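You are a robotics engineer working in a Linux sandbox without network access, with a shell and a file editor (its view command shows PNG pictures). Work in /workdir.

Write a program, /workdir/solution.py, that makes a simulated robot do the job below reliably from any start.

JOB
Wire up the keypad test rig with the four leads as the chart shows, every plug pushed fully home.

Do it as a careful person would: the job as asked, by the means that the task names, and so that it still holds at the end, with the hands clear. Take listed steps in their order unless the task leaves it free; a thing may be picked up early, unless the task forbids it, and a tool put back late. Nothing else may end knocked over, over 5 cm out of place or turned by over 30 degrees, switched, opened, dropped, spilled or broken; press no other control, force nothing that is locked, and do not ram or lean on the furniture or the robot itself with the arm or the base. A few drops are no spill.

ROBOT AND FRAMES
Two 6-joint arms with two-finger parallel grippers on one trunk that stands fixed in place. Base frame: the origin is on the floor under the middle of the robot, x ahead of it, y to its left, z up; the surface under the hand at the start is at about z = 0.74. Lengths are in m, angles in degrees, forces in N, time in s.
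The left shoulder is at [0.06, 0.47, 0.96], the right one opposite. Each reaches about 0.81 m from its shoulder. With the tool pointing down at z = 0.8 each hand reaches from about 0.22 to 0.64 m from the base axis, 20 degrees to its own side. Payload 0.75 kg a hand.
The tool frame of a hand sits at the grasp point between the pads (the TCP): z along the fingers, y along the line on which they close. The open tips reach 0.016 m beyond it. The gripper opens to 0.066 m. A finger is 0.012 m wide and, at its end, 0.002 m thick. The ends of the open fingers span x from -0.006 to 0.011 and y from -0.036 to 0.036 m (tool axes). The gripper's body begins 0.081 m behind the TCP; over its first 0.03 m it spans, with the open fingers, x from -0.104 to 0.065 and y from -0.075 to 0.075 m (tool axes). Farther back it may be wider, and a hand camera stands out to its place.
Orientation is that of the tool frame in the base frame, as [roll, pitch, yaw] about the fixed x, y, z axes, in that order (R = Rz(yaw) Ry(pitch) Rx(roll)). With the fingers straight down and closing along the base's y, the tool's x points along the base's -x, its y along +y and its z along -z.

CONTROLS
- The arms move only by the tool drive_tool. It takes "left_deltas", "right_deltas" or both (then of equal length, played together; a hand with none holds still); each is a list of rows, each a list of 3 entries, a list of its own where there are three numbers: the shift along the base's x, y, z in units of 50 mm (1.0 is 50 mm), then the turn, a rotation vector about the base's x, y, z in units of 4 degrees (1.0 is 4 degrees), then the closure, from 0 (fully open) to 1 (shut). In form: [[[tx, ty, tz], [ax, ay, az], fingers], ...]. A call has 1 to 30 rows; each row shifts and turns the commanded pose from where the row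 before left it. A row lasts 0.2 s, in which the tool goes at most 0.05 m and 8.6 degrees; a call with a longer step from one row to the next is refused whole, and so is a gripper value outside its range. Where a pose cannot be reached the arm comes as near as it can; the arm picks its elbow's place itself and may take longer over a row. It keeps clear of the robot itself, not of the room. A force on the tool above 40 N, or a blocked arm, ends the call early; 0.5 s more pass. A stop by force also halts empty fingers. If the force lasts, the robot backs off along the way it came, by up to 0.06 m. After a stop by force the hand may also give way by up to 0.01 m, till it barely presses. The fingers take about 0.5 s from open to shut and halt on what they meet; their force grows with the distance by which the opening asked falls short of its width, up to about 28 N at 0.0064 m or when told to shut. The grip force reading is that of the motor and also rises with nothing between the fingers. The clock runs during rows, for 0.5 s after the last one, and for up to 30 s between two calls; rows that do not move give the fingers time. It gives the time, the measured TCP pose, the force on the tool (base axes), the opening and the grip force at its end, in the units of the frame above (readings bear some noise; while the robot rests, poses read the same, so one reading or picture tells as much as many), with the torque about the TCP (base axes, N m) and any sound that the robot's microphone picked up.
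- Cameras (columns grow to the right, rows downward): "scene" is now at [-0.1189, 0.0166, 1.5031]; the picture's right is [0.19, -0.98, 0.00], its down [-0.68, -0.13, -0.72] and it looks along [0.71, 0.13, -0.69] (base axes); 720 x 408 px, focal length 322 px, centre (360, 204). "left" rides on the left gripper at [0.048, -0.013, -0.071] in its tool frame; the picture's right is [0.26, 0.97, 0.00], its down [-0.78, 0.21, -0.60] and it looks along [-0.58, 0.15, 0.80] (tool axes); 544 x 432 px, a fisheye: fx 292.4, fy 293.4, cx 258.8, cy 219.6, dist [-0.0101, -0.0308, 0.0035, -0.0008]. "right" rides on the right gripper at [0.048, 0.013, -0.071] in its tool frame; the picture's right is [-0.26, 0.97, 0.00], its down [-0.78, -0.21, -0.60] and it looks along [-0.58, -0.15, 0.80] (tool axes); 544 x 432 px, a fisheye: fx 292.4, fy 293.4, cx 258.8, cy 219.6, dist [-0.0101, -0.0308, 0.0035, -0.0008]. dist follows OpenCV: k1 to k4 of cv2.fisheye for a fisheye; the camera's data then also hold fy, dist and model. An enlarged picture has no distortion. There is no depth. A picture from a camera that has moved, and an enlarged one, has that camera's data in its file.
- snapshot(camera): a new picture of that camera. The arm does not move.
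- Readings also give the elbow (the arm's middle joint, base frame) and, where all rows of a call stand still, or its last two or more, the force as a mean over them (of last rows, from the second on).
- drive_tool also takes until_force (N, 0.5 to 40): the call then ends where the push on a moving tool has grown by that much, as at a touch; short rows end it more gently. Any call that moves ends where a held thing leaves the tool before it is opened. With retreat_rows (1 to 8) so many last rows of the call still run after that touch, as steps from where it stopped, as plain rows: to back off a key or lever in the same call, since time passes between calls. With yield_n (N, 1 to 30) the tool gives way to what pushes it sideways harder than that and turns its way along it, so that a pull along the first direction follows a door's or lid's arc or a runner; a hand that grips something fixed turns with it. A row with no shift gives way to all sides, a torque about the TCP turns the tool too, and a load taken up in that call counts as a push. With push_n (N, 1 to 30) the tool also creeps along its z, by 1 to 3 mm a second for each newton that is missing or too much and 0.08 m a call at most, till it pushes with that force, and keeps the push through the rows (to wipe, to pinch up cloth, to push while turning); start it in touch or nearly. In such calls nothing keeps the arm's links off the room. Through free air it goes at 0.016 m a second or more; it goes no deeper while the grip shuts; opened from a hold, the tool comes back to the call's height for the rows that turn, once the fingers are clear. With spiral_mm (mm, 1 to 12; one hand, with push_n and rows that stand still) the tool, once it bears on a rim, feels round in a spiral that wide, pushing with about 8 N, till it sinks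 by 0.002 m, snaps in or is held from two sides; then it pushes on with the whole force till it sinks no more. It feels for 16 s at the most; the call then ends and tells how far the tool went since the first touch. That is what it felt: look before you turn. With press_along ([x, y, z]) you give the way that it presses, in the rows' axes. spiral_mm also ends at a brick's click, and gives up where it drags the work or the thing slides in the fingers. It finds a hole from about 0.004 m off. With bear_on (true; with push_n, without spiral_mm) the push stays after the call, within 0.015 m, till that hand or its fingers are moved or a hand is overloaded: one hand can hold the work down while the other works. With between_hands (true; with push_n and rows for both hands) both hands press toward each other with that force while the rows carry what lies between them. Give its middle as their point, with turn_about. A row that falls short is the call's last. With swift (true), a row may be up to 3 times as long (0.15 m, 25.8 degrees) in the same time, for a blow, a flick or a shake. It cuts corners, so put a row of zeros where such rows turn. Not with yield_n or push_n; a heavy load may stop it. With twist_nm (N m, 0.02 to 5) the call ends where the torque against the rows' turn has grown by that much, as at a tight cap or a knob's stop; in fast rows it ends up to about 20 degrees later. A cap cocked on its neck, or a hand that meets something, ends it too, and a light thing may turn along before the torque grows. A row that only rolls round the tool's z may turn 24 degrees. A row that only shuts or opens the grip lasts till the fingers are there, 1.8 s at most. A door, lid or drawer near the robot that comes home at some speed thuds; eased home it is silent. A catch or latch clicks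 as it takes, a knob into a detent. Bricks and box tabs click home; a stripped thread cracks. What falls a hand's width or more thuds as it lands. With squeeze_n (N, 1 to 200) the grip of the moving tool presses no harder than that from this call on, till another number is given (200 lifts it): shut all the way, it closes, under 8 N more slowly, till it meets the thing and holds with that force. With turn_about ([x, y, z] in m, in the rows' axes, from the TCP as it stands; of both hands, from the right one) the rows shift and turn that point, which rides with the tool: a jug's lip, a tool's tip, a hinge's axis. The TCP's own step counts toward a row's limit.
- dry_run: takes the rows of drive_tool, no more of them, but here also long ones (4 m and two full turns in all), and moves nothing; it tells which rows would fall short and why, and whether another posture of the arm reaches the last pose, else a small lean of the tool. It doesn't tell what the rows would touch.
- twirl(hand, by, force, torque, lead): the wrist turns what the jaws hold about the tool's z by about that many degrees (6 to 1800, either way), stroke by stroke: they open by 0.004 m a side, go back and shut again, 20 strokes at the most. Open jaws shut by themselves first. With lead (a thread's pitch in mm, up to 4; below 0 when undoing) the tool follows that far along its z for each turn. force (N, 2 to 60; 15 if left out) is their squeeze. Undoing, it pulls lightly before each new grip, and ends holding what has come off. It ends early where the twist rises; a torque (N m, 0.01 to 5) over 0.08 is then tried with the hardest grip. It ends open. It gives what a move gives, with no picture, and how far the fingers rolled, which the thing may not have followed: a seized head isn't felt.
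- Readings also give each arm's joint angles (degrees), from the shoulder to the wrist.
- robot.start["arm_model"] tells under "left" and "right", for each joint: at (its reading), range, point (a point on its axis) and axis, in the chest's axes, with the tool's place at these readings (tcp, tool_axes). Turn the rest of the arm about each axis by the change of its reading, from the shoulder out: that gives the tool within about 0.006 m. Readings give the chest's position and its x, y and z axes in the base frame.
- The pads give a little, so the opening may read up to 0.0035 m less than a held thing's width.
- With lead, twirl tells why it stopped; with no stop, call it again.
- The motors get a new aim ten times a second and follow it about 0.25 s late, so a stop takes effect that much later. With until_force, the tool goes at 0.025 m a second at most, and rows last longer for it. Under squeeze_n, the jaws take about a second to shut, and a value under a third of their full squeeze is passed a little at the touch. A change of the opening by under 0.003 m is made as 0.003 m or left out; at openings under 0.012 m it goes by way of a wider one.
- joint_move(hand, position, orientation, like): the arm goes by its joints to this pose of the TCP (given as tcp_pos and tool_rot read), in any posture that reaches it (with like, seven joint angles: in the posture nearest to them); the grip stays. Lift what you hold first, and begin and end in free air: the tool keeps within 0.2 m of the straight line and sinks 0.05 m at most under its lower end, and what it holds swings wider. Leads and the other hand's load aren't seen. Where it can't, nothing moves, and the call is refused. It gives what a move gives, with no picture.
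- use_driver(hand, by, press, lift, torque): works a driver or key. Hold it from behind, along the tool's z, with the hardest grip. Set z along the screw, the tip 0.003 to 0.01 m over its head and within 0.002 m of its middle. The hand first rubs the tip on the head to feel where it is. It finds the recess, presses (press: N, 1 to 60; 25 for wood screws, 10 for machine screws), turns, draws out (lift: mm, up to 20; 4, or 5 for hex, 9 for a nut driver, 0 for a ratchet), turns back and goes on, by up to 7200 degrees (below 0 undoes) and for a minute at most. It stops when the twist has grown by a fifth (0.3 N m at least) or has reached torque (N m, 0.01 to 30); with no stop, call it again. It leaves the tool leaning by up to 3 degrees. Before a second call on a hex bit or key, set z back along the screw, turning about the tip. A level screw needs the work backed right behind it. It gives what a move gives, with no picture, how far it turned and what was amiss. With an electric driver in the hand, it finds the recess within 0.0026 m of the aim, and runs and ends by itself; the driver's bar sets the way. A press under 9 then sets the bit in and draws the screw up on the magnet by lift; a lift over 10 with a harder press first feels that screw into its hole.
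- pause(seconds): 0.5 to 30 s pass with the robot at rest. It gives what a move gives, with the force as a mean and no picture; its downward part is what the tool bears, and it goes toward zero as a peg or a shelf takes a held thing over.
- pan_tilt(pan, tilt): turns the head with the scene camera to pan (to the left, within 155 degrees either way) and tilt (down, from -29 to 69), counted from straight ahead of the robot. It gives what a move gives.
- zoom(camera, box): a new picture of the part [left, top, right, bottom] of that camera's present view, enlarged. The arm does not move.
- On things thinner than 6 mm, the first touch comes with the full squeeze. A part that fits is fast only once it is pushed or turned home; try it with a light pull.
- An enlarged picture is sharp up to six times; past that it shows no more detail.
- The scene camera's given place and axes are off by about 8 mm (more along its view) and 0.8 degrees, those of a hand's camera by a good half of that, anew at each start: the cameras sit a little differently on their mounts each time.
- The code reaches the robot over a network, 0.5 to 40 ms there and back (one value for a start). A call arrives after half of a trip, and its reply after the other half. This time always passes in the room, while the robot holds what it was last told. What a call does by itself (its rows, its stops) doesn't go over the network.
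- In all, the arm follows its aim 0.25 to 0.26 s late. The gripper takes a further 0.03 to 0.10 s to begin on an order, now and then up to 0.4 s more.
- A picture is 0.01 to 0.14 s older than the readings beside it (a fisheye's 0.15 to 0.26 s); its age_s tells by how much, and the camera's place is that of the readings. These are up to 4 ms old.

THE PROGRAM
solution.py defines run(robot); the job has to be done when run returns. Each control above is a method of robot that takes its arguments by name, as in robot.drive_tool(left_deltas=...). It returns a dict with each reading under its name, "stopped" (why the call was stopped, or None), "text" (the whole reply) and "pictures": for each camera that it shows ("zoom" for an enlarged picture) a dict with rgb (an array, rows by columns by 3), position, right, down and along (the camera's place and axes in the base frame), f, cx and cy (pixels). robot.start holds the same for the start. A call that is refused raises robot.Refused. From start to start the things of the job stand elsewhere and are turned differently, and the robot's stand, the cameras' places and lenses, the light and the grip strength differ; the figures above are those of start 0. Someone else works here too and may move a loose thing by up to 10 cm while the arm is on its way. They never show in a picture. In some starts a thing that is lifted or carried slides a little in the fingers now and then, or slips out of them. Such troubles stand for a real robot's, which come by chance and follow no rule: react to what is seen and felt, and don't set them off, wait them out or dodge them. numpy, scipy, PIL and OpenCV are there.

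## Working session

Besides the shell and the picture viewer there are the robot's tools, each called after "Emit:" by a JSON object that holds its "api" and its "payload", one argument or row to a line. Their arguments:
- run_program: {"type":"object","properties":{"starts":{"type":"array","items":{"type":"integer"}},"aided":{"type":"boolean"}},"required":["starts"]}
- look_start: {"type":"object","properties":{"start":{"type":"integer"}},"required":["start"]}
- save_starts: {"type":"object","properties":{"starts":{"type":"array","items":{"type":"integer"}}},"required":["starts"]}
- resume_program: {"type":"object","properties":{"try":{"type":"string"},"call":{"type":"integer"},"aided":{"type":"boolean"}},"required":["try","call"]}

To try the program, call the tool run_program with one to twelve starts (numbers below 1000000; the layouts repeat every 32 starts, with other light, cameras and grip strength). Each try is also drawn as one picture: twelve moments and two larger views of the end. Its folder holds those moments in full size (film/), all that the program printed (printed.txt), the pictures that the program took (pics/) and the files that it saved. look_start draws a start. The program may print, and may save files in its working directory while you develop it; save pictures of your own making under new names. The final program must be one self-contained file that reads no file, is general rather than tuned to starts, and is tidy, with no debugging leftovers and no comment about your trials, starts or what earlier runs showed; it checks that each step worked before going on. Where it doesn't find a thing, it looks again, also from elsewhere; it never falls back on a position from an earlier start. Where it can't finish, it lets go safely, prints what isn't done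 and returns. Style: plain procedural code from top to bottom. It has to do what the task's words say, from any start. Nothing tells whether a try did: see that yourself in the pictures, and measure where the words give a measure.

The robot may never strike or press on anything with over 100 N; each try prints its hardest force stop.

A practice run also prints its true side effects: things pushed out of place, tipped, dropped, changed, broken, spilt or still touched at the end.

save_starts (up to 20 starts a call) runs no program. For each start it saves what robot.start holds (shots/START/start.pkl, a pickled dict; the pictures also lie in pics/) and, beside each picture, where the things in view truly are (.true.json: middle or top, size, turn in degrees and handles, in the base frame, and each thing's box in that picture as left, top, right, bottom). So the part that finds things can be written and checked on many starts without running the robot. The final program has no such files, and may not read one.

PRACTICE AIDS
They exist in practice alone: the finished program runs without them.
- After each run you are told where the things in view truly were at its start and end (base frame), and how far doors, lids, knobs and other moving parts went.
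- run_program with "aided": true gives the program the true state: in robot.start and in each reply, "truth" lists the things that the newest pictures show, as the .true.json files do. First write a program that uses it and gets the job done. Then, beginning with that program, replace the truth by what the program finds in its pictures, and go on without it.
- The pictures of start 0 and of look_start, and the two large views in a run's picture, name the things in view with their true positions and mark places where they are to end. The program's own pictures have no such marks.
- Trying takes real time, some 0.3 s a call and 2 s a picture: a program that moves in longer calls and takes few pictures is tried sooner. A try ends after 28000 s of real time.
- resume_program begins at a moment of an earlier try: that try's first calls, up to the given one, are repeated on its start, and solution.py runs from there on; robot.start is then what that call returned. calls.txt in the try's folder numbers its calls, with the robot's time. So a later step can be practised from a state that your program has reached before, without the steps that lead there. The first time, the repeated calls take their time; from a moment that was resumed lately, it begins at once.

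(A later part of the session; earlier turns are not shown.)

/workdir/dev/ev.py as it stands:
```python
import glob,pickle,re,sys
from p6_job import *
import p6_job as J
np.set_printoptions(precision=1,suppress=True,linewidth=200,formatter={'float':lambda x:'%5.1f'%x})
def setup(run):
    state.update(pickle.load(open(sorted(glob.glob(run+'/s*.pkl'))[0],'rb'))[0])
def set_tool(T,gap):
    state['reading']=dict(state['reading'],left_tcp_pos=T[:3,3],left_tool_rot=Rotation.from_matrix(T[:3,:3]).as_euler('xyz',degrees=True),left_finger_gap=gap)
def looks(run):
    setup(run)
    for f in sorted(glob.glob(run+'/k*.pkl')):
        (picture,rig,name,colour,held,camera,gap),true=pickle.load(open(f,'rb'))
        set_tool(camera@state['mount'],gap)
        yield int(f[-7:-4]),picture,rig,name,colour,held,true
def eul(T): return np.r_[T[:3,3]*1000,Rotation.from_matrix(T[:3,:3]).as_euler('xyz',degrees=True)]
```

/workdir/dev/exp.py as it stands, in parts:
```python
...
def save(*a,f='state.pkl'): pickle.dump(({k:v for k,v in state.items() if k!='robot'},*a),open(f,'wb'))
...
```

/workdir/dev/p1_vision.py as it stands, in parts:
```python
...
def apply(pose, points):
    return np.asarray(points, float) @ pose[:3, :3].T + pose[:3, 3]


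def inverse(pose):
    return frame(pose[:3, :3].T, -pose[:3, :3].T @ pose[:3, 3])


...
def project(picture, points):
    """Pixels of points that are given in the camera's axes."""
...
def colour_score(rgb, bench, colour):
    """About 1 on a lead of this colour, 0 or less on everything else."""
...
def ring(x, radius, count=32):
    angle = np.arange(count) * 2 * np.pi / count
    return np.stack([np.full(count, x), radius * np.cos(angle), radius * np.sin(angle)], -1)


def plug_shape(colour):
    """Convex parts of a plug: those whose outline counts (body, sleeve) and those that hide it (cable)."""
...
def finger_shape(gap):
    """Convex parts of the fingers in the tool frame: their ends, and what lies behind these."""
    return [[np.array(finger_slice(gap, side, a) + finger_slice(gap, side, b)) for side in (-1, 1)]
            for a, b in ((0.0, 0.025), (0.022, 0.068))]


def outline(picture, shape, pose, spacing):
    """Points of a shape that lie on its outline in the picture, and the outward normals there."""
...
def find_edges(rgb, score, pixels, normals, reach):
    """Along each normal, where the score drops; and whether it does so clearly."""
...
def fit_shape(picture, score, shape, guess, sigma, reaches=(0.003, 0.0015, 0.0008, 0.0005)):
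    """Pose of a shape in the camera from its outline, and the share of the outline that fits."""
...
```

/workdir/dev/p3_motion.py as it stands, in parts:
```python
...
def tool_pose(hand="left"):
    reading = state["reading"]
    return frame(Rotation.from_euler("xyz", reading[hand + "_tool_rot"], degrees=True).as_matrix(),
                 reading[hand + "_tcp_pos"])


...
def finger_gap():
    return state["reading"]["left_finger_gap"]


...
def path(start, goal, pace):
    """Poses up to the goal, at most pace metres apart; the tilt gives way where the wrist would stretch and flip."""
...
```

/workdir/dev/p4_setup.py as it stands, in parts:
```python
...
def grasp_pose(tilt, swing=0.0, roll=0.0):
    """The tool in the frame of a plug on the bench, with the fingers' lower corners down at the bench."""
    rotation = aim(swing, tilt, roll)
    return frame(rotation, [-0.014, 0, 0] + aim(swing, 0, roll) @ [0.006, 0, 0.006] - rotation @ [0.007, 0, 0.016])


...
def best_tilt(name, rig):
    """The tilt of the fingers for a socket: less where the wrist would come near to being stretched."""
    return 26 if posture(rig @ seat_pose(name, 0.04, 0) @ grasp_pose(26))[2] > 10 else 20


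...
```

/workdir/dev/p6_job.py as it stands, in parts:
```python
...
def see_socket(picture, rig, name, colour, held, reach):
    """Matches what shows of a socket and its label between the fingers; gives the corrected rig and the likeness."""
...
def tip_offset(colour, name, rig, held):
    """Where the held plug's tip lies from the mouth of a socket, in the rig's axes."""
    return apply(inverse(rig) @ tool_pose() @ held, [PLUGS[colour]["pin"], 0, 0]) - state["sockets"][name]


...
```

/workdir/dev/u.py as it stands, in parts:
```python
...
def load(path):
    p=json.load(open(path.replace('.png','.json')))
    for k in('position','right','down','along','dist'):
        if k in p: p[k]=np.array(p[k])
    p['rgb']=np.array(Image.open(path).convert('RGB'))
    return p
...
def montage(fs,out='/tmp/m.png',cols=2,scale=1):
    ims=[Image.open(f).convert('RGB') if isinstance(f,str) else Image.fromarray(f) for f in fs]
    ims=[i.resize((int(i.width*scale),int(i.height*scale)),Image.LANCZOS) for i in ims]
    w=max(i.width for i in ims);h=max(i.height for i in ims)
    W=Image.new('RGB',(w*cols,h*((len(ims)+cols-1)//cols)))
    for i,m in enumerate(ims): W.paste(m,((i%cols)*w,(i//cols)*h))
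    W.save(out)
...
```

View /tmp/m.png

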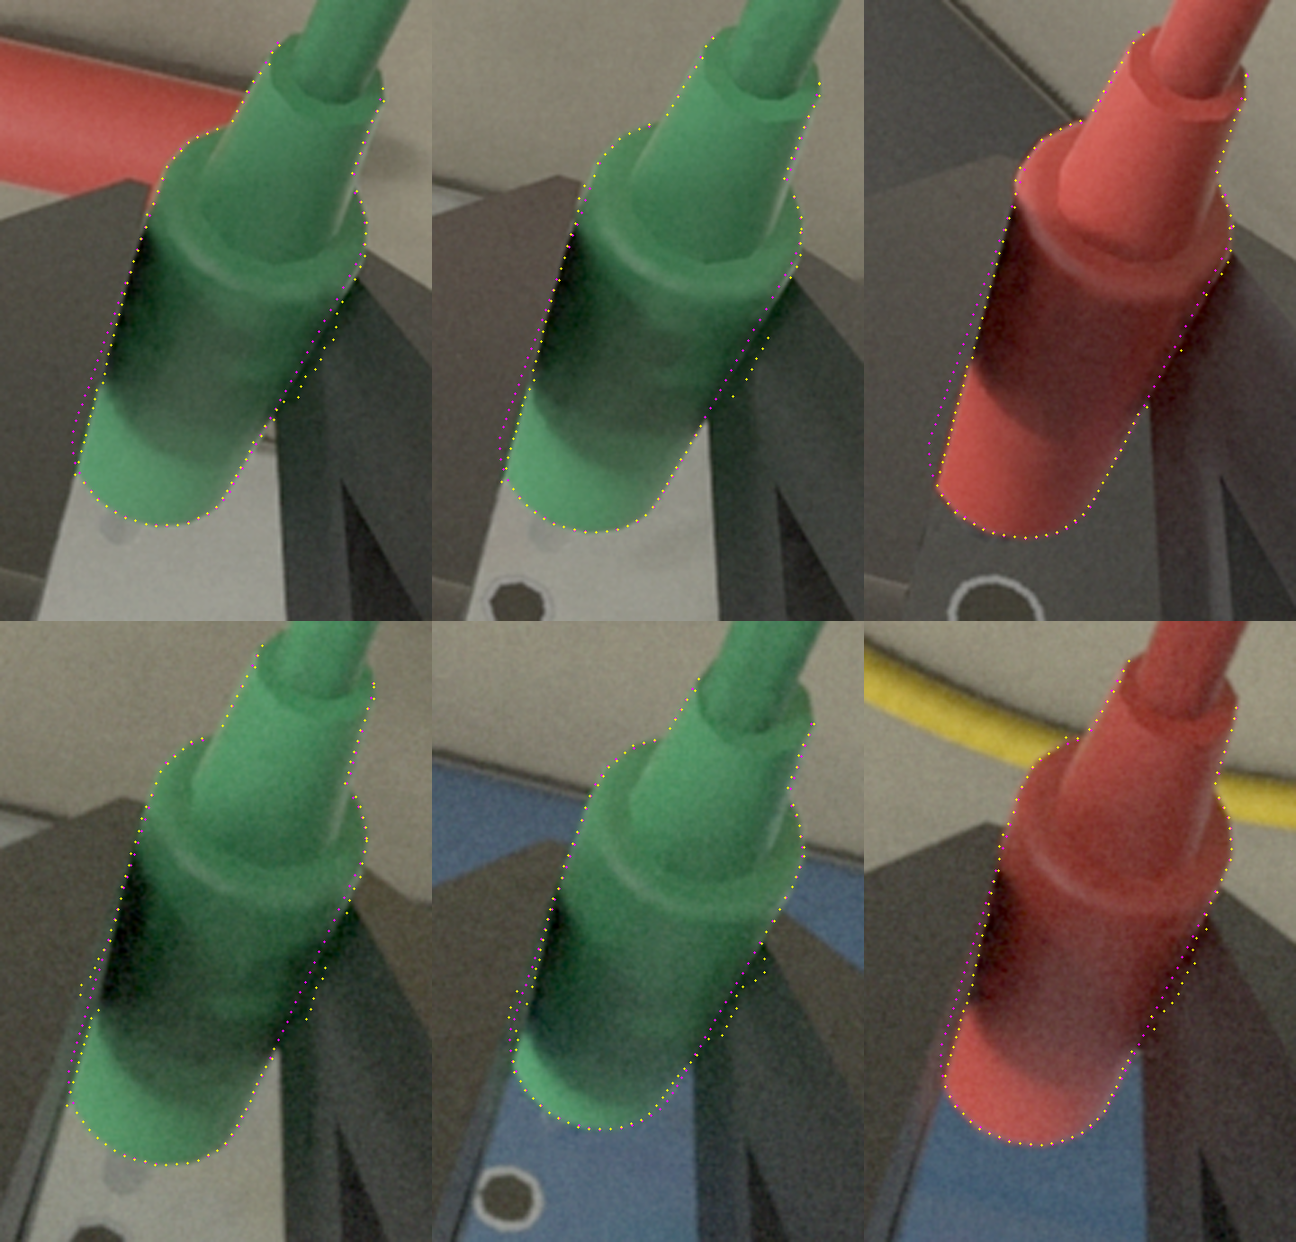

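```bash
cd /workdir/dev; cat > /tmp/a.py <<'E'
import sys;sys.path.insert(0,'/workdir/dev')
from ev import *
def fingers(gap): return [np.vstack([part, part + [0.0, 0.05 * np.sign(part[0, 1]), 0]]) for parts in finger_shape(gap) for part in parts]
E={}
for run in ('028_start0','028_start3'):
  last=None
  for n,picture,rig,name,colour,held,true in looks('/workdir/runs/'+run):
    if true is None or abs(true[3])>20: continue
    first=last!=(name,n-1);last=(name,n)
    if first: rig0=state['local'][name];T0=tool_pose()
    if not(first or -16<true[0]<-11): continue
    tilt=best_tilt(name,state['rig']);G=grasp_pose(tilt)
    score=colour_score(picture['rgb'],state['bench']['left'],colour)
    out=[]
    for less in (.001,.002):
        sh=plug_shape(colour);sh=(sh[0],sh[1]+[apply(inverse(held),p) for p in fingers(finger_gap()-less)])
        pose,share=fit_shape(picture,score,sh,state['mount']@held,np.array([.03 if PLUGS[colour]['flat'] else .001,.1,.03,.005,.002,.005]))
        h=inverse(state['mount'])@pose
        r,lk=see_socket(picture,rig,name,colour,h,20)
        P=eul(inverse(r)@tool_pose()@h)
        tip=apply(tool_pose()@h,[PLUGS[colour]['pin'],0,0])
        dx=(tip-apply(rig0,state['sockets'][name]))[0]*1000-true[0]
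        out+=['|%.2f'%share,eul(G@h)[[0,2,4]],np.r_[dx,tip_offset(colour,name,r,h)*1000-true[:3],P[4]-(90-true[4]),P[5]-true[3]]]
    print(n,name.ljust(5),'%3.0f'%true[0],*out)
E
python /tmp/a.py
```

```text
22 TRIG  -48 |0.99 [  1.4  -0.0  -3.0] [  2.4   2.2  -0.4   0.1  -3.1  -1.3] |0.99 [  1.2   0.0  -2.9] [  2.2   2.1  -0.4   0.1  -2.9  -1.3]
27 TRIG  -13 |1.00 [  1.8  -0.2  -3.4] [  4.4   4.8   0.4  -0.3  -4.5  -1.1] |1.00 [  1.8  -0.2  -3.5] [  4.4   4.8   0.4  -0.3  -4.5  -1.2]
40 5 V   -49 |1.00 [  3.2  -0.2  -2.0] [  1.7   2.2  -5.8   6.8  -1.6   0.0] |1.00 [  3.1  -0.1  -1.9] [  1.7   2.2  -5.8   6.8  -1.5   0.0]
45 5 V   -14 |1.00 [  3.3  -0.2  -2.6] [  3.6   3.3  -0.3  -0.7  -1.8   0.8] |1.00 [  3.3  -0.2  -2.6] [  3.6   3.3  -0.3  -0.7  -1.7   0.8]
53 5 V   -12 |0.99 [  3.2   0.0  -3.2] [  3.8   3.4  -0.1  -0.9  -1.8   1.4] |0.99 [  3.2   0.0  -3.2] [  3.8   3.4  -0.1  -0.9  -1.8   1.4]
69 5 V   -12 |1.00 [  3.2   0.1  -3.9] [  3.6   3.2  -0.6  -0.5  -2.0   0.8] |1.00 [  3.1   0.2  -3.7] [  3.5   3.1  -0.6  -0.6  -1.9   0.7]
77 5 V   -13 |1.00 [  3.2   0.1  -4.2] [  4.3   4.0  -1.1   0.0  -2.6   1.0] |1.00 [  3.2   0.2  -4.1] [  4.3   3.9  -1.1   0.0  -2.5   1.0]
85 A     -46 |1.00 [  0.4   0.8  -1.6] [  1.0   0.8   0.3   1.3   1.1  -1.2] |1.00 [  0.4   0.8  -1.6] [  1.0   0.8   0.3   1.3   1.1  -1.2]
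89 A     -15 |1.00 [  0.4   0.8  -1.5] [  2.1   2.2  -0.2  -0.5   1.5  -1.1] |1.00 [  0.3   0.9  -1.5] [  2.1   2.1  -0.2  -0.5   1.5  -1.0]
98 COLS  -50 |0.83 [  1.2   0.5  -1.8] [  2.2   2.3  -0.9   0.5  -0.0   0.2] |0.84 [  1.2   0.6  -1.8] [  2.2   2.3  -0.9   0.5   0.0   0.2]
103 COLS  -12 |0.94 [  1.0   0.7  -1.7] [  1.7   2.2   0.5  -0.8   0.5   0.2] |0.96 [  1.0   0.7  -1.7] [  1.7   2.2   0.5  -0.8   0.5   0.2]
111 ROWS  -49 |1.00 [  1.7   0.1  -0.5] [  0.5   0.5   0.2   0.6   0.4  -0.4] |1.00 [  1.7   0.2  -0.5] [  0.5   0.5   0.1   0.6   0.5  -0.4]
115 ROWS  -15 |1.00 [  1.4   0.3  -0.2] [  1.0   1.2   0.3  -0.5   0.8   0.6] |1.00 [  1.4   0.3  -0.2] [  1.0   1.2   0.3  -0.5   0.7   0.6]
116 ROWS  -12 |1.00 [  1.4   0.3  -0.3] [  1.2   1.3   0.0   0.0   0.8   0.6] |1.00 [  1.4   0.3  -0.3] [  1.1   1.3  -0.0   0.0   0.8   0.6]
123 ROWS  -15 |1.00 [  1.5   0.4  -0.8] [  0.8   1.2  -0.1  -0.1   1.0   0.5] |1.00 [  1.5   0.4  -0.8] [  0.7   1.2  -0.1  -0.1   0.9   0.5]
131 ROWS  -15 |1.00 [  1.4   0.6  -1.2] [  1.2   1.7   0.5  -0.0   0.8   0.8] |1.00 [  1.3   0.6  -1.3] [  1.1   1.7   0.5   0.0   0.8   0.7]
132 ROWS  -12 |1.00 [  1.4   0.6  -1.4] [  1.1   1.6   0.5  -1.0   1.3  -0.0] |1.00 [  1.4   0.6  -1.4] [  1.1   1.6   0.5  -1.0   1.2  -0.0]
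140 ROWS  -13 |1.00 [  1.3   1.1  -2.8] [  2.2   2.7   0.4  -0.8   1.0   0.1] |1.00 [  1.3   1.1  -2.9] [  2.2   2.8   0.4  -0.8   1.0   0.0]
22 TRIG  -47 |1.00 [  1.7  -1.3  -1.8] [  2.5   2.1  -0.6   0.7  -3.5  -1.1] |1.00 [  1.5  -1.1  -1.5] [  2.3   1.9  -0.6   0.8  -3.1  -1.0]
27 TRIG  -13 |1.00 [  2.1  -1.5  -2.3] [  4.8   4.5  -0.3  -0.4  -3.8  -0.5] |1.00 [  2.1  -1.5  -2.2] [  4.8   4.5  -0.3  -0.4  -3.7  -0.5]
35 START -48 |1.00 [ -4.1  -1.1   0.2] [  1.7   2.0  -0.2   0.3  -2.2  -0.5] |1.00 [ -4.1  -1.0   0.2] [  1.6   1.9  -0.1   0.3  -2.2  -0.5]
39 START -15 |1.00 [ -5.1  -0.6   1.6] [  1.3   1.1   0.8   0.3  -1.2   0.8] |1.00 [ -5.2  -0.6   1.6] [  1.3   1.0   0.8   0.3  -1.1   0.8]
48 LAMP  -51 |1.00 [  0.4  -2.3  -1.7] [  2.0   1.8   0.4  -0.2  -2.2   0.1] |1.00 [  0.4  -2.3  -1.7] [  2.0   1.8   0.5  -0.2  -2.2   0.1]
61 LAMP  -13 |1.00 [-13.2   2.5 -12.1] [  6.7   4.9   0.6  -1.6  -3.8   0.8] |1.00 [-13.2   2.5 -12.1] [  6.7   4.9   0.6  -1.6  -3.8   0.8]
69 LAMP  -14 |1.00 [-13.2   2.5 -12.1] [  6.6   4.8   0.8  -1.6  -4.0   0.7] |1.00 [-13.2   2.5 -12.1] [  6.6   4.8   0.8  -1.6  -4.0   0.7]
77 LAMP  -13 |1.00 [-13.2   2.5 -12.3] [  6.2   4.2   0.7  -1.6  -3.9   0.9] |1.00 [-13.2   2.5 -12.3] [  6.2   4.3   0.7  -1.6  -3.9   0.9]
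85 LAMP  -14 |1.00 [-13.3   2.5 -12.2] [  7.3   5.3   1.0  -1.4  -3.7   1.2] |1.00 [-13.3   2.5 -12.2] [  7.3   5.3   1.0  -1.4  -3.8   1.2]
93 ROWS  -49 |0.92 [ -4.4  -0.8  -0.7] [  1.1   1.0  -0.0  -0.0   0.2   0.9] |0.91 [ -4.4  -0.8  -0.7] [  1.1   1.0  -0.1  -0.0   0.2   0.8]
97 ROWS  -15 |1.00 [ -4.6  -0.7  -0.4] [  2.5   1.8   0.6  -1.2   0.3   0.9] |1.00 [ -4.7  -0.7  -0.4] [  2.5   1.7   0.6  -1.2   0.3   0.9]
98 ROWS  -11 |1.00 [ -5.0  -0.6  -0.1] [  2.7   1.8   0.3  -0.8   0.7   0.9] |1.00 [ -5.0  -0.5  -0.1] [  2.6   1.7   0.3  -0.8   0.7   0.9]
114 COLS  -47 |0.91 [ -5.1  -1.8   2.0] [ -0.0   0.3  -0.1   0.6   1.3  -0.4] |0.94 [ -5.1  -1.8   2.0] [ -0.0   0.3  -0.1   0.6   1.3  -0.4]
118 COLS  -14 |0.86 [ -5.4  -1.6   2.3] [  0.7   0.7  -0.4   0.1   1.1   0.5] |0.87 [ -5.4  -1.6   2.3] [  0.6   0.7  -0.5   0.1   1.0   0.5]
```

```bash
cd /workdir/dev; cat > /tmp/a.py <<'E'
import sys;sys.path.insert(0,'/workdir/dev')
from ev import *
def fingers(gap): return [np.vstack([part, part + [0.0, 0.05 * np.sign(part[0, 1]), 0]]) for parts in finger_shape(gap) for part in parts]
data=[]
for run in ('028_start0','028_start3'):
  for n,picture,rig,name,colour,held,true in looks('/workdir/runs/'+run):
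    if true is None or abs(true[3])>20 or PLUGS[colour]['flat'] or n%3 or (name=='5 V' and n>50) or (name=='LAMP' and n>62): continue
    score=colour_score(picture['rgb'],state['bench']['left'],colour)
    data.append((picture,score,rig,name,colour,held,true,tool_pose(),finger_gap(),dict(state)))
print(len(data))
def shape(r=6,c=.6,s0=4,s1=3,L=28):
    r,c,s0,s1,L=r/1e3,c/1e3,s0/1e3,s1/1e3,L/1e3
    body=np.vstack([ring(0,r-c),ring(-c,r),ring(c-L,r),ring(-L,r-c)]);end=-L-SLEEVE
    return [body,np.vstack([ring(-L,s0),ring(end,s1)])],[np.vstack([ring(end,.0024),ring(end-.01,.004)])]
for kw in ({},dict(r=5.9),dict(r=5.8),dict(c=.2),dict(c=1),dict(s0=3.8),dict(s0=4.2),dict(s1=2.8),dict(s1=3.2),dict(L=29)):
    O=[]
    for picture,score,rig,name,colour,held,true,T,gap,st in data:
        sh=shape(**kw);sh=(sh[0],sh[1]+[apply(inverse(held),p) for p in fingers(gap-.001)])
        pose,share=fit_shape(picture,score,sh,st['mount']@held,np.array([.001,.2,.05,.01,.004,.01]),(.0015,.0008,.0005))
        h=inverse(st['mount'])@pose
        pts,nor=outline(picture,sh,pose,3);px=project(picture,apply(pose,pts))
        f,cl=find_edges(cv2.GaussianBlur(picture["rgb"].astype(np.float32), (0, 0), 0.8),cv2.GaussianBlur(score,(0,0),.8),px,nor,3)
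        res=np.abs(((f-px)*nor).sum(1))[cl].mean()
        P=eul(inverse(rig)@T@h)
        tip=apply(inverse(rig)@T@h,[PLUGS[colour]['pin'],0,0])-st['sockets'][name]
        O.append(np.r_[res*10,tip*1000-true[:3],P[4]-(90-true[4]),P[5]-true[3],colour=='red'])
    O=np.array(O);print(kw,O[O[:,-1]==0].mean(0),O[O[:,-1]==1].mean(0),O.std(0))
E
python /tmp/a.py
```

```text
15
{} [  3.5   3.2   0.2   0.2  -2.8  -0.4   0.0] [  2.9   3.0   0.6  -0.3  -2.0  -0.1   1.0] [  0.6   1.1   1.1   0.8   1.2   0.7   0.5]
{'r': 5.9} [  4.1   2.5   0.1   0.6  -2.6  -0.3   0.0] [  3.7   2.3   0.7   0.2  -1.5   0.2   1.0] [  0.9   1.3   1.1   0.8   1.3   0.8   0.5]
{'r': 5.8} [  5.2   1.6   0.1   1.1  -2.3  -0.1   0.0] [  4.9   1.6   0.8   0.6  -1.2   0.5   1.0] [  1.0   1.5   1.2   0.9   1.4   0.8   0.5]
{'c': 0.2} [  3.4   3.3   0.4  -0.5  -1.5   0.0   0.0] [  2.8   3.1   0.7  -0.9  -0.4  -0.1   1.0] [  0.7   1.1   0.9   0.8   1.1   0.7   0.5]
{'c': 1} [  5.0   3.3  -0.0   1.0  -4.9  -0.9   0.0] [  4.4   3.0   0.6   0.4  -3.9   0.1   1.0] [  0.7   1.2   1.2   0.9   1.6   1.1   0.5]
{'s0': 3.8} [  3.4   2.8   0.2   0.3  -2.3  -0.3   0.0] [  2.9   2.6   0.7  -0.1  -1.5  -0.2   1.0] [  0.7   1.0   1.1   0.8   1.2   0.7   0.5]
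{'s0': 4.2} [  4.1   3.4   0.2   0.1  -3.0  -0.4   0.0] [  3.5   3.3   0.6  -0.4  -2.3   0.1   1.0] [  0.8   1.2   1.0   0.9   1.2   0.8   0.5]
{'s1': 2.8} [  4.3   2.6   0.1   0.4  -2.2  -0.3   0.0] [  3.6   2.1   0.7   0.1  -1.3  -0.4   1.0] [  1.0   1.1   1.1   0.7   1.4   0.7   0.5]
{'s1': 3.2} [  5.9   4.1   0.3   0.0  -4.1  -0.6   0.0] [  5.5   3.8   0.6  -0.5  -2.8   0.5   1.0] [  1.0   1.5   1.0   0.9   1.9   1.1   0.5]
{'L': 29} [  3.5   4.0   0.5  -0.8  -1.2   0.1   0.0] [  2.8   3.8   0.7  -1.2  -0.1  -0.1   1.0] [  0.6   1.1   0.9   0.8   1.1   0.7   0.5]
```

```bash
cd /workdir; awk '$1>868 && $1<1000' runs/028_start0/log.txt | cut -c1-190 | sed 's/np.float64//g; s/array//g'| head -48; echo; awk '$1>560 && $1<770' runs/028_start3/log.txt | grep -v -e held -e socket -e miss -e swung -e push -e ' plug [a-z]* [01]\.' | sed 's/np.float64//g; s/array//g' | cut -c1-170 | head -60
```

```text
 868.1  * FAILED
 872.6 #193 survey call 845
 872.6    options red [(([-151.32,  -28.14]), 58), (([ -46.6 , -162.75]), 59)] [((9.0), 'plug'), ((7.1), 'cable'), ((7.4), 'cable')]
 872.6    options green [(([-148.47,  273.6 ]), -305), (([-162.55, -159.43]), -51)] [((5.0), 'plug'), ((5.2), 'cable'), ((5.4), 'cable')]
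 872.6    options yellow [(([-116.69,  291.63]), -304)] [((7.2), 'cable')]
 872.6    options blue [] []
 872.6  * step yellow cable (([-184.1,  150.8]), ([-120.,   60.]))
 880.8 #194   cable 25
 881.9 #195   cable 25
 886.5 #196   cable 25
 886.5    aside 1.73 [-2.   1.3  7. ]
 887.8    cable gap 0.0030
 902.9 #197 survey call 863
 902.9    options red [(([-151.29,  -28.11]), 58), (([ -46.62, -162.72]), 59)] [((9.0), 'plug'), ((7.1), 'cable'), ((7.4), 'cable')]
 902.9    options green [(([-90.35, 206.85]), 56), (([-159.74, -157.02]), -45)] [((5.0), 'plug'), ((5.3), 'cable'), ((5.4), 'cable')]
 902.9    options yellow [(([-64.48, 224.62]), 56)] [((0.0), 'plug')]
 902.9    options blue [] []
 902.9  * step yellow plug C
 910.7 #198 plug yellow 0.79
 910.7    off [ 1.13 -3.65  0.28] mm [0.01 1.1  1.21] deg
 911.8 #199 plug yellow 0.76
 911.8    off [-0.05  1.67 -0.15] mm [-0.04  0.73  0.21] deg
 912.8 #200 plug yellow 0.89
 912.8    off [ 0.1   0.32 -1.24] mm [-0.03 -0.43 -0.09] deg
 918.5    down [ 1.65 -1.83  0.17] mm [-0.31 -0.38 -0.24] deg [-1.   1.4  6.9]
 924.4    shut 0.0179 [-3.3  1.6  6. ]
 928.4  * FAILED
 932.3 #201 survey call 881
 932.3    options red [(([-151.51,  -28.25]), 58), (([ -46.65, -162.72]), 59)] [((9.0), 'plug'), ((7.1), 'cable'), ((7.4), 'cable')]
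 932.3    options green [(([-86.73, 207.88]), 51), (([-158.76, -156.15]), -43)] [((5.0), 'plug'), ((5.4), 'cable'), ((5.4), 'cable')]
 932.3    options yellow [(([-59.49, 223.22]), 50)] [((4.0), 'plug'), ((10.7), 'cable')]
 932.3    options blue [] []
 932.3  * step yellow plug C
 939.8 #202 plug yellow 0.83
 939.8    off [ 0.39 -3.31  1.  ] mm [0.09 2.13 0.47] deg
 941.0 #203 plug yellow 0.76
 941.0    off [ 0.12  1.5  -1.08] mm [-0.22 -0.32  0.21] deg
 942.0 #204 plug yellow 0.89
 942.0    off [ 0.95  1.38 -0.35] mm [ 0.13 -0.98  0.23] deg
 947.9    down [-0.84 -1.87 -0.26] mm [-0.43 -0.3  -0.05] deg [-1.8  0.3  3.8]
 953.8    shut 0.0179 [-3.1  1.8  6.3]
 957.5  * FAILED
 961.2 #205 survey call 899
 961.2    options red [(([-151.51,  -28.26]), 58), (([ -46.6 , -162.72]), 59)] [((9.0), 'plug'), ((7.1), 'cable'), ((7.4), 'cable')]
 961.2    options green [(([-85.  , 206.81]), 50), (([-158.52, -155.91]), -42)] [((5.0), 'plug'), ((5.4), 'cable'), ((5.4), 'cable')]
 961.2    options yellow [(([-57.54, 222.2 ]), 50)] [((8.0), 'plug'), ((10.7), 'cable')]
 961.2    options blue [] []
 961.2  * step yellow plug C

 570.9 #122 survey call 484
 570.9    options red [(([-96.87, 161.04]), 37), (([-183.2 ,  -35.15]), -180)] [((5.1), 'cable')]
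 570.9    options green [] []
 570.9    options yellow [(([-81.76, 143.9 ]), -73)] [((9.1), 'cable')]
 570.9    options blue [(([-212.4 ,  304.24]), -277)] [((5.9), 'cable')]
 570.9  * step blue cable (([-215.18,  226.8 ]), ([-100.,  400.]))
 580.6 #123   cable 24
 581.8 #124   cable 21
 586.5 #125   cable 19
 586.5    aside -0.37 [1.5 0.  4.9]
 587.9    cable gap 0.0000
 605.0 #126 survey call 502
 605.0    options red [(([-99.25, 160.17]), 39), (([-183.13,  -35.15]), -180)] [((5.2), 'cable')]
 605.0    options green [] []
 605.0    options yellow [(([-76.54, 250.59]), 24)] [((1.0), 'plug')]
 605.0    options blue [(([-211.13,  304.78]), -282)] [((7.9), 'cable')]
 605.0  * step yellow plug C
 611.7    off [-3.69 -0.62 -3.89] mm [-0.66  2.1  -2.34] deg
 612.9    off [0.43 2.26 0.15] mm [ 0.38 -0.32 -0.22] deg
 614.0    off [-0.48 -0.17 -0.03] mm [-0.01 -0.39  0.39] deg
 620.0    down [-0.51 -2.08  1.8 ] mm [-0.21 -0.24 -0.02] deg [-1.4 -1.5 11.1]
 621.4    shut 0.0148 [-2.9 -0.3  6.9]
 663.5 #139 survey call 554
 663.5    options red [(([-100.88,  159.98]), 40), (([-182.57,  -35.34]), -180)] [((5.2), 'cable')]
 663.5    options green [] []
 663.5    options yellow [] []
 663.5    options blue [(([-214.63,  302.41]), -270)] [((7.7), 'cable')]
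 663.5  * step blue cable (([-214.57,  244.41]), ([-160.,  440.]))
 673.3 #140   cable 25
 674.5 #141   cable 25
 679.1 #142   cable 25
 679.1    aside 2.75 [-0.9 -0.1  3.2]
 680.5    cable gap 0.0000
 697.3 #143 survey call 571
 697.3    options red [(([-100.84,  159.96]), 40), (([-182.58,  -35.33]), -180)] [((5.2), 'cable')]
 697.3    options green [] []
 697.3    options yellow [] []
 697.3    options blue [(([-214.68,  302.43]), -270)] [((9.7), 'cable')]
 697.3  * step red cable (([-193.65,   87.2 ]), ([-220.,  220.]))
 708.7 #144   cable 25
 709.9 #145   cable 25
 714.5 #146   cable 25
 714.5    aside -0.09 [-0.8  2.2  9.5]
 715.9    cable gap 0.0022
 733.0 #147 survey call 590
 733.0    options red [(([-100.61,  180.18]), -26), (([-187.96,   17.47]), -44)] []
 733.0    options green [] []
 733.0    options yellow [] []
 733.0    options blue [(([-214.47,  296.52]), -273)] [((9.7), 'cable')]
 733.0  * step blue cable (([-218.07,  238.65]), ([-140.,  400.]))
 742.4 #148   cable 25
 743.6 #149   cable 25
 748.3 #150   cable 18
 748.3    aside 2.10 [-1.7  1.   4.7]
 749.6    cable gap 0.0000
 766.9 #151 survey call 608
 766.9    options red [(([-99.24, 182.29]), -23), (([-187.97,   17.46]), -44)] []
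 766.9    options green [] []
 766.9    options yellow [] []
 766.9    options blue [(([-214.45,  296.53]), -273)] [((11.7), 'cable')]
```

```bash
cd /workdir/dev; python -c "
from u import *
A='/workdir/runs/028_start0/';B='/workdir/runs/028_start3/'
montage([A+'m197.png',B+'m139.png'],cols=1,out='/tmp/m1.png')
montage([A+'d200.jpg',B+'d125.jpg',B+'d142.jpg'],cols=3,out='/tmp/m2.png',scale=.58)
a=Image.open('/tmp/m1.png');b=Image.open('/tmp/m2.png');W=Image.new('RGB',(950,a.height+b.height));W.paste(a,(0,0));W.paste(b,(0,a.height));W.save('/tmp/m.png')"
```

```text
(no output)
```

View /tmp/m.png

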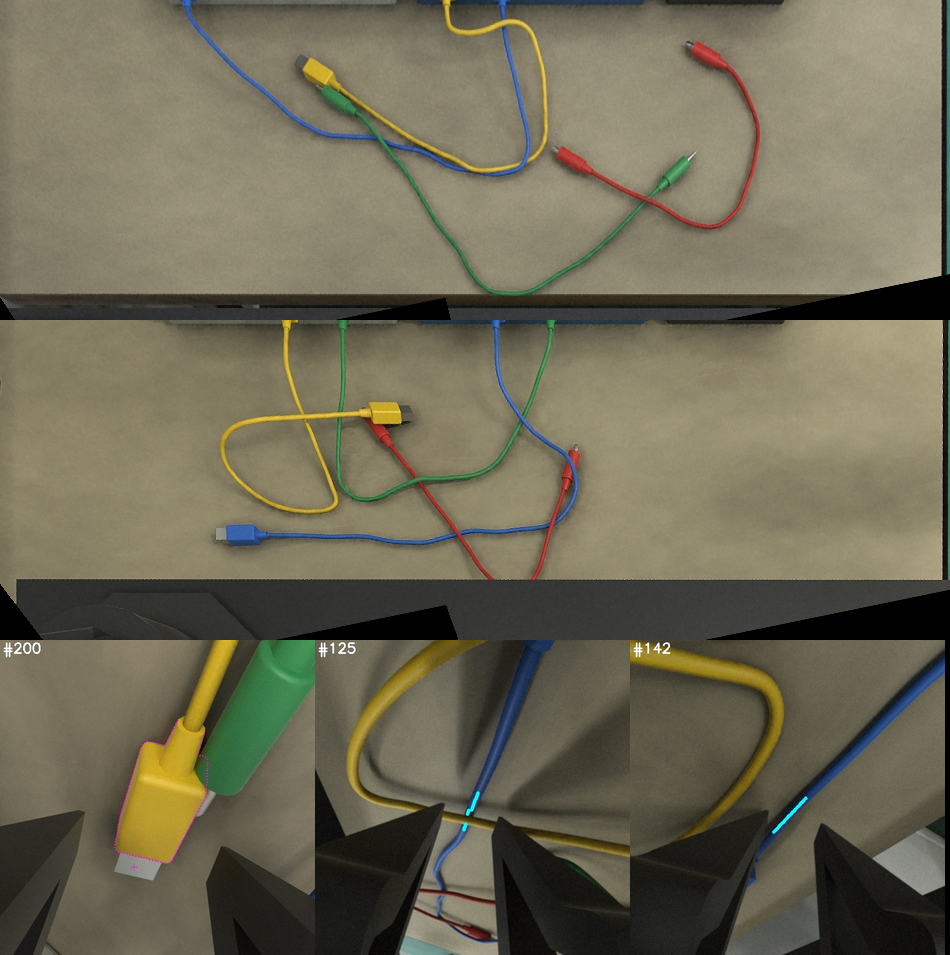

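```bash
cd /workdir/dev; python -c "
from u import *
import glob
B='/workdir/runs/028_start3/'
fs=sorted(glob.glob(B+'m*.png'))[:10];print([f[-7:-4] for f in fs])
montage([np.array(Image.open(f))[:270,100:800] for f in fs],cols=2,scale=.85)"; grep -e draw -e 'step' -e 'cable gap' ../runs/028_start3/log.txt | awk '$1<620' | cut -c1-120
```

```text
['017', '030', '043', '088', '101', '105', '109', '122', '126', '139']
  43.6  * step green plug TRIG
  65.1    draw 0.33 [-134.27  193.06   30.02] [-220.    260.     30.02]
 111.6  * step green plug START
 177.6  * step red plug LAMP
 198.5    draw 0.97 [-112.67  266.46   28.7 ] [-200.   440.    28.7]
 372.9  * step yellow plug ROWS
 393.2    draw 9.30 [-102.83 -242.57   15.92] [-102.83 -242.57   15.92]
 437.6  * step yellow cable (array([-60.47,  61.33]), array([-160., -100.]))
 452.0    cable gap 0.0025
 467.4  * step yellow cable (array([-88.97, -17.79]), array([-160.,  220.]))
 482.4    cable gap 0.0022
 499.1  * step blue plug COLS
 520.1    draw 5.73 [-170.68 -218.35    8.5 ] [-170.68 -218.35    8.5 ]
 570.9  * step blue cable (array([-215.18,  226.8 ]), array([-100.,  400.]))
 587.9    cable gap 0.0000
 605.0  * step yellow plug C
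```

View /tmp/m.png

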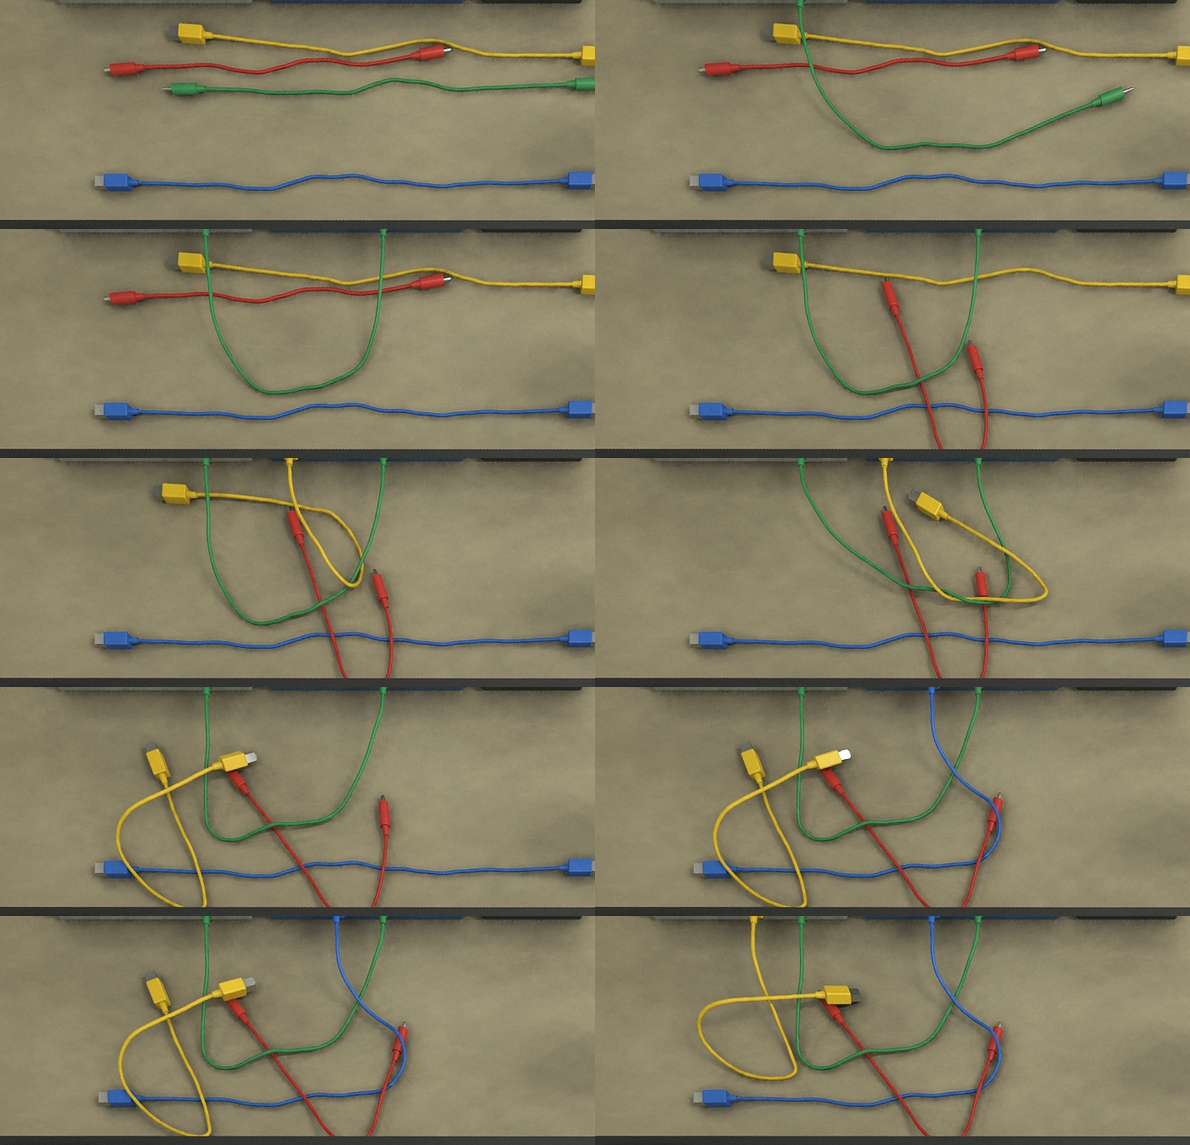

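```bash
cd /workdir; ls shots | tr '\n' ' '; cat > /tmp/a.py <<'E'
import json,glob,numpy as np
for s in range(16):
    f=glob.glob('/workdir/shots/%d/pics/*scene.true.json'%s)
    if not f: continue
    T=json.load(open(f[0]));T=T['things'] if isinstance(T,dict) else T
    ch=[t for t in T if 'chart' in t['name']]
    L=[]
    for c in('red','yellow','green','blue'):
        P=sorted([t['centre'][:2]+[t['yaw']] for t in T if t['name']==c+' plug'],key=lambda p:-p[1])
        L.append((-np.mean([p[0] for p in P]) if P else 0,c[0]+' '+' '.join('(%3.0f,%4.0f)'%(p[0]*1e3,p[1]*1e3) for p in P)))
    print('%2d'%s,[round(v,2) for v in ch[0]['centre'][:2]] if ch else '', ' | '.join(l for _,l in sorted(L)))
E
python /tmp/a.py; cat /tmp/plan.py | head -30
```

```text
0 1 10 11 12 13 14 15 2 3 4 5 6 7 8 9  0  r (476, 230) (493,-133) | y (448, 446) (400, -28) | b (386, 395) (390,-151) | g (330, 394) (336, -84)
 1  r (464, 215) (498,-147) | y (402, 321) (463,-152) | g (332, 340) (346,-138) | b (321, 480) (317, -67)
 2  r (455, 303) (499, -57) | y (509, 269) (435,-202) | g (355, 352) (430,-120) | b (297, 330) (351,-214)
 3  y (436, 372) (410,-104) | r (395, 450) (414,  88) | g (372, 381) (378, -97) | b (261, 459) (263, -88)
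 4  b (403, 409) (477,-127) | r (458, 312) (419, -49) | y (400, 277) (376,-199) | g (363, 357) (339,-120)
 5  y (490, 310) (462,-166) | r (432, 209) (401,-153) | g (373, 330) (356,-148) | b (264, 366) (297,-180)
 6  g (441, 353) (487,-123) | y (413, 259) (388,-198) | r (372, 235) (427,-123) | b (277, 327) (291,-219)
 7  r (406, 268) (408, -90) | y (435, 354) (365,-115) | g (385, 346) (295,-124) | b (282, 544) (276,  -3)
 8  r (490, 332) (431, -27) | y (417, 394) (356, -77) | b (310, 336) (419,-200) | g (309, 462) (335,  -9)
 9  r (405, 268) (449, -93) | g (349, 378) (408, -96) | y (334, 223) (335,-254) | b (311, 412) (255,-132)
10  r (480, 187) (416,-170) | y (405, 282) (474,-181) | g (470, 268) (357,-193) | b (291, 265) (265,-281)
11  r (419, 242) (443,-120) | y (360, 268) (346,-209) | g (306, 373) (339,-102) | b (274, 310) (292,-238)
12  g (423, 263) (463,-213) | r (392, 167) (415,-194) | y (389, 255) (350,-221) | b (376, 442) (287, -98)
13 [0.76, 0.1] r (425, 357) (413,  -6) | g (376, 418) (384, -60) | b (361, 344) (318,-200) | y (322, 426) (345, -47)
14 [0.76, 0.2] y (361, 320) (444,-145) | r (393, 337) (383, -22) | g (363, 509) (324,  33) | b (225, 486) (253, -60)
15  r (503, 240) (495,-123) | g (484, 310) (411,-162) | y (370, 430) (399, -46) | b (350, 501) (333, -46)
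import sys,time;sys.path.insert(0,'/workdir/dev')
from p6_job import *
import pickle
np.set_printoptions(precision=0,suppress=True,linewidth=200)
HOOK[0]=lambda *a,**k:print(*a)
for s in (0,1,2,3,4,7,8,10,12,13,14,15):
    st,pics,truth=pickle.load(open('/workdir/runs/020_start%d/state.pkl'%s,'rb'))
    state.update(st,seated={},failures={})
    rig=np.eye(4);rig[:3,3]=[.525 if st['rig'][0,3]>.5 else .475,st['rig'][1,3],.785]
    state['local']={n:rig for n in SOCKETS}
    v=bench_map(pics,inverse(st['scene'])@st['rig']);t=time.time()
    r=next_step(lead_scores(v,st['bench']['scene']))
    print('start',s,r[:3],(r[3][0][:2,3]*1000,r[3][2]*1000,aim_angles(r[3][0]@r[3][1])) if r[2]=='cable' else r[3][2],'%.1fs'%(time.time()-t))
```

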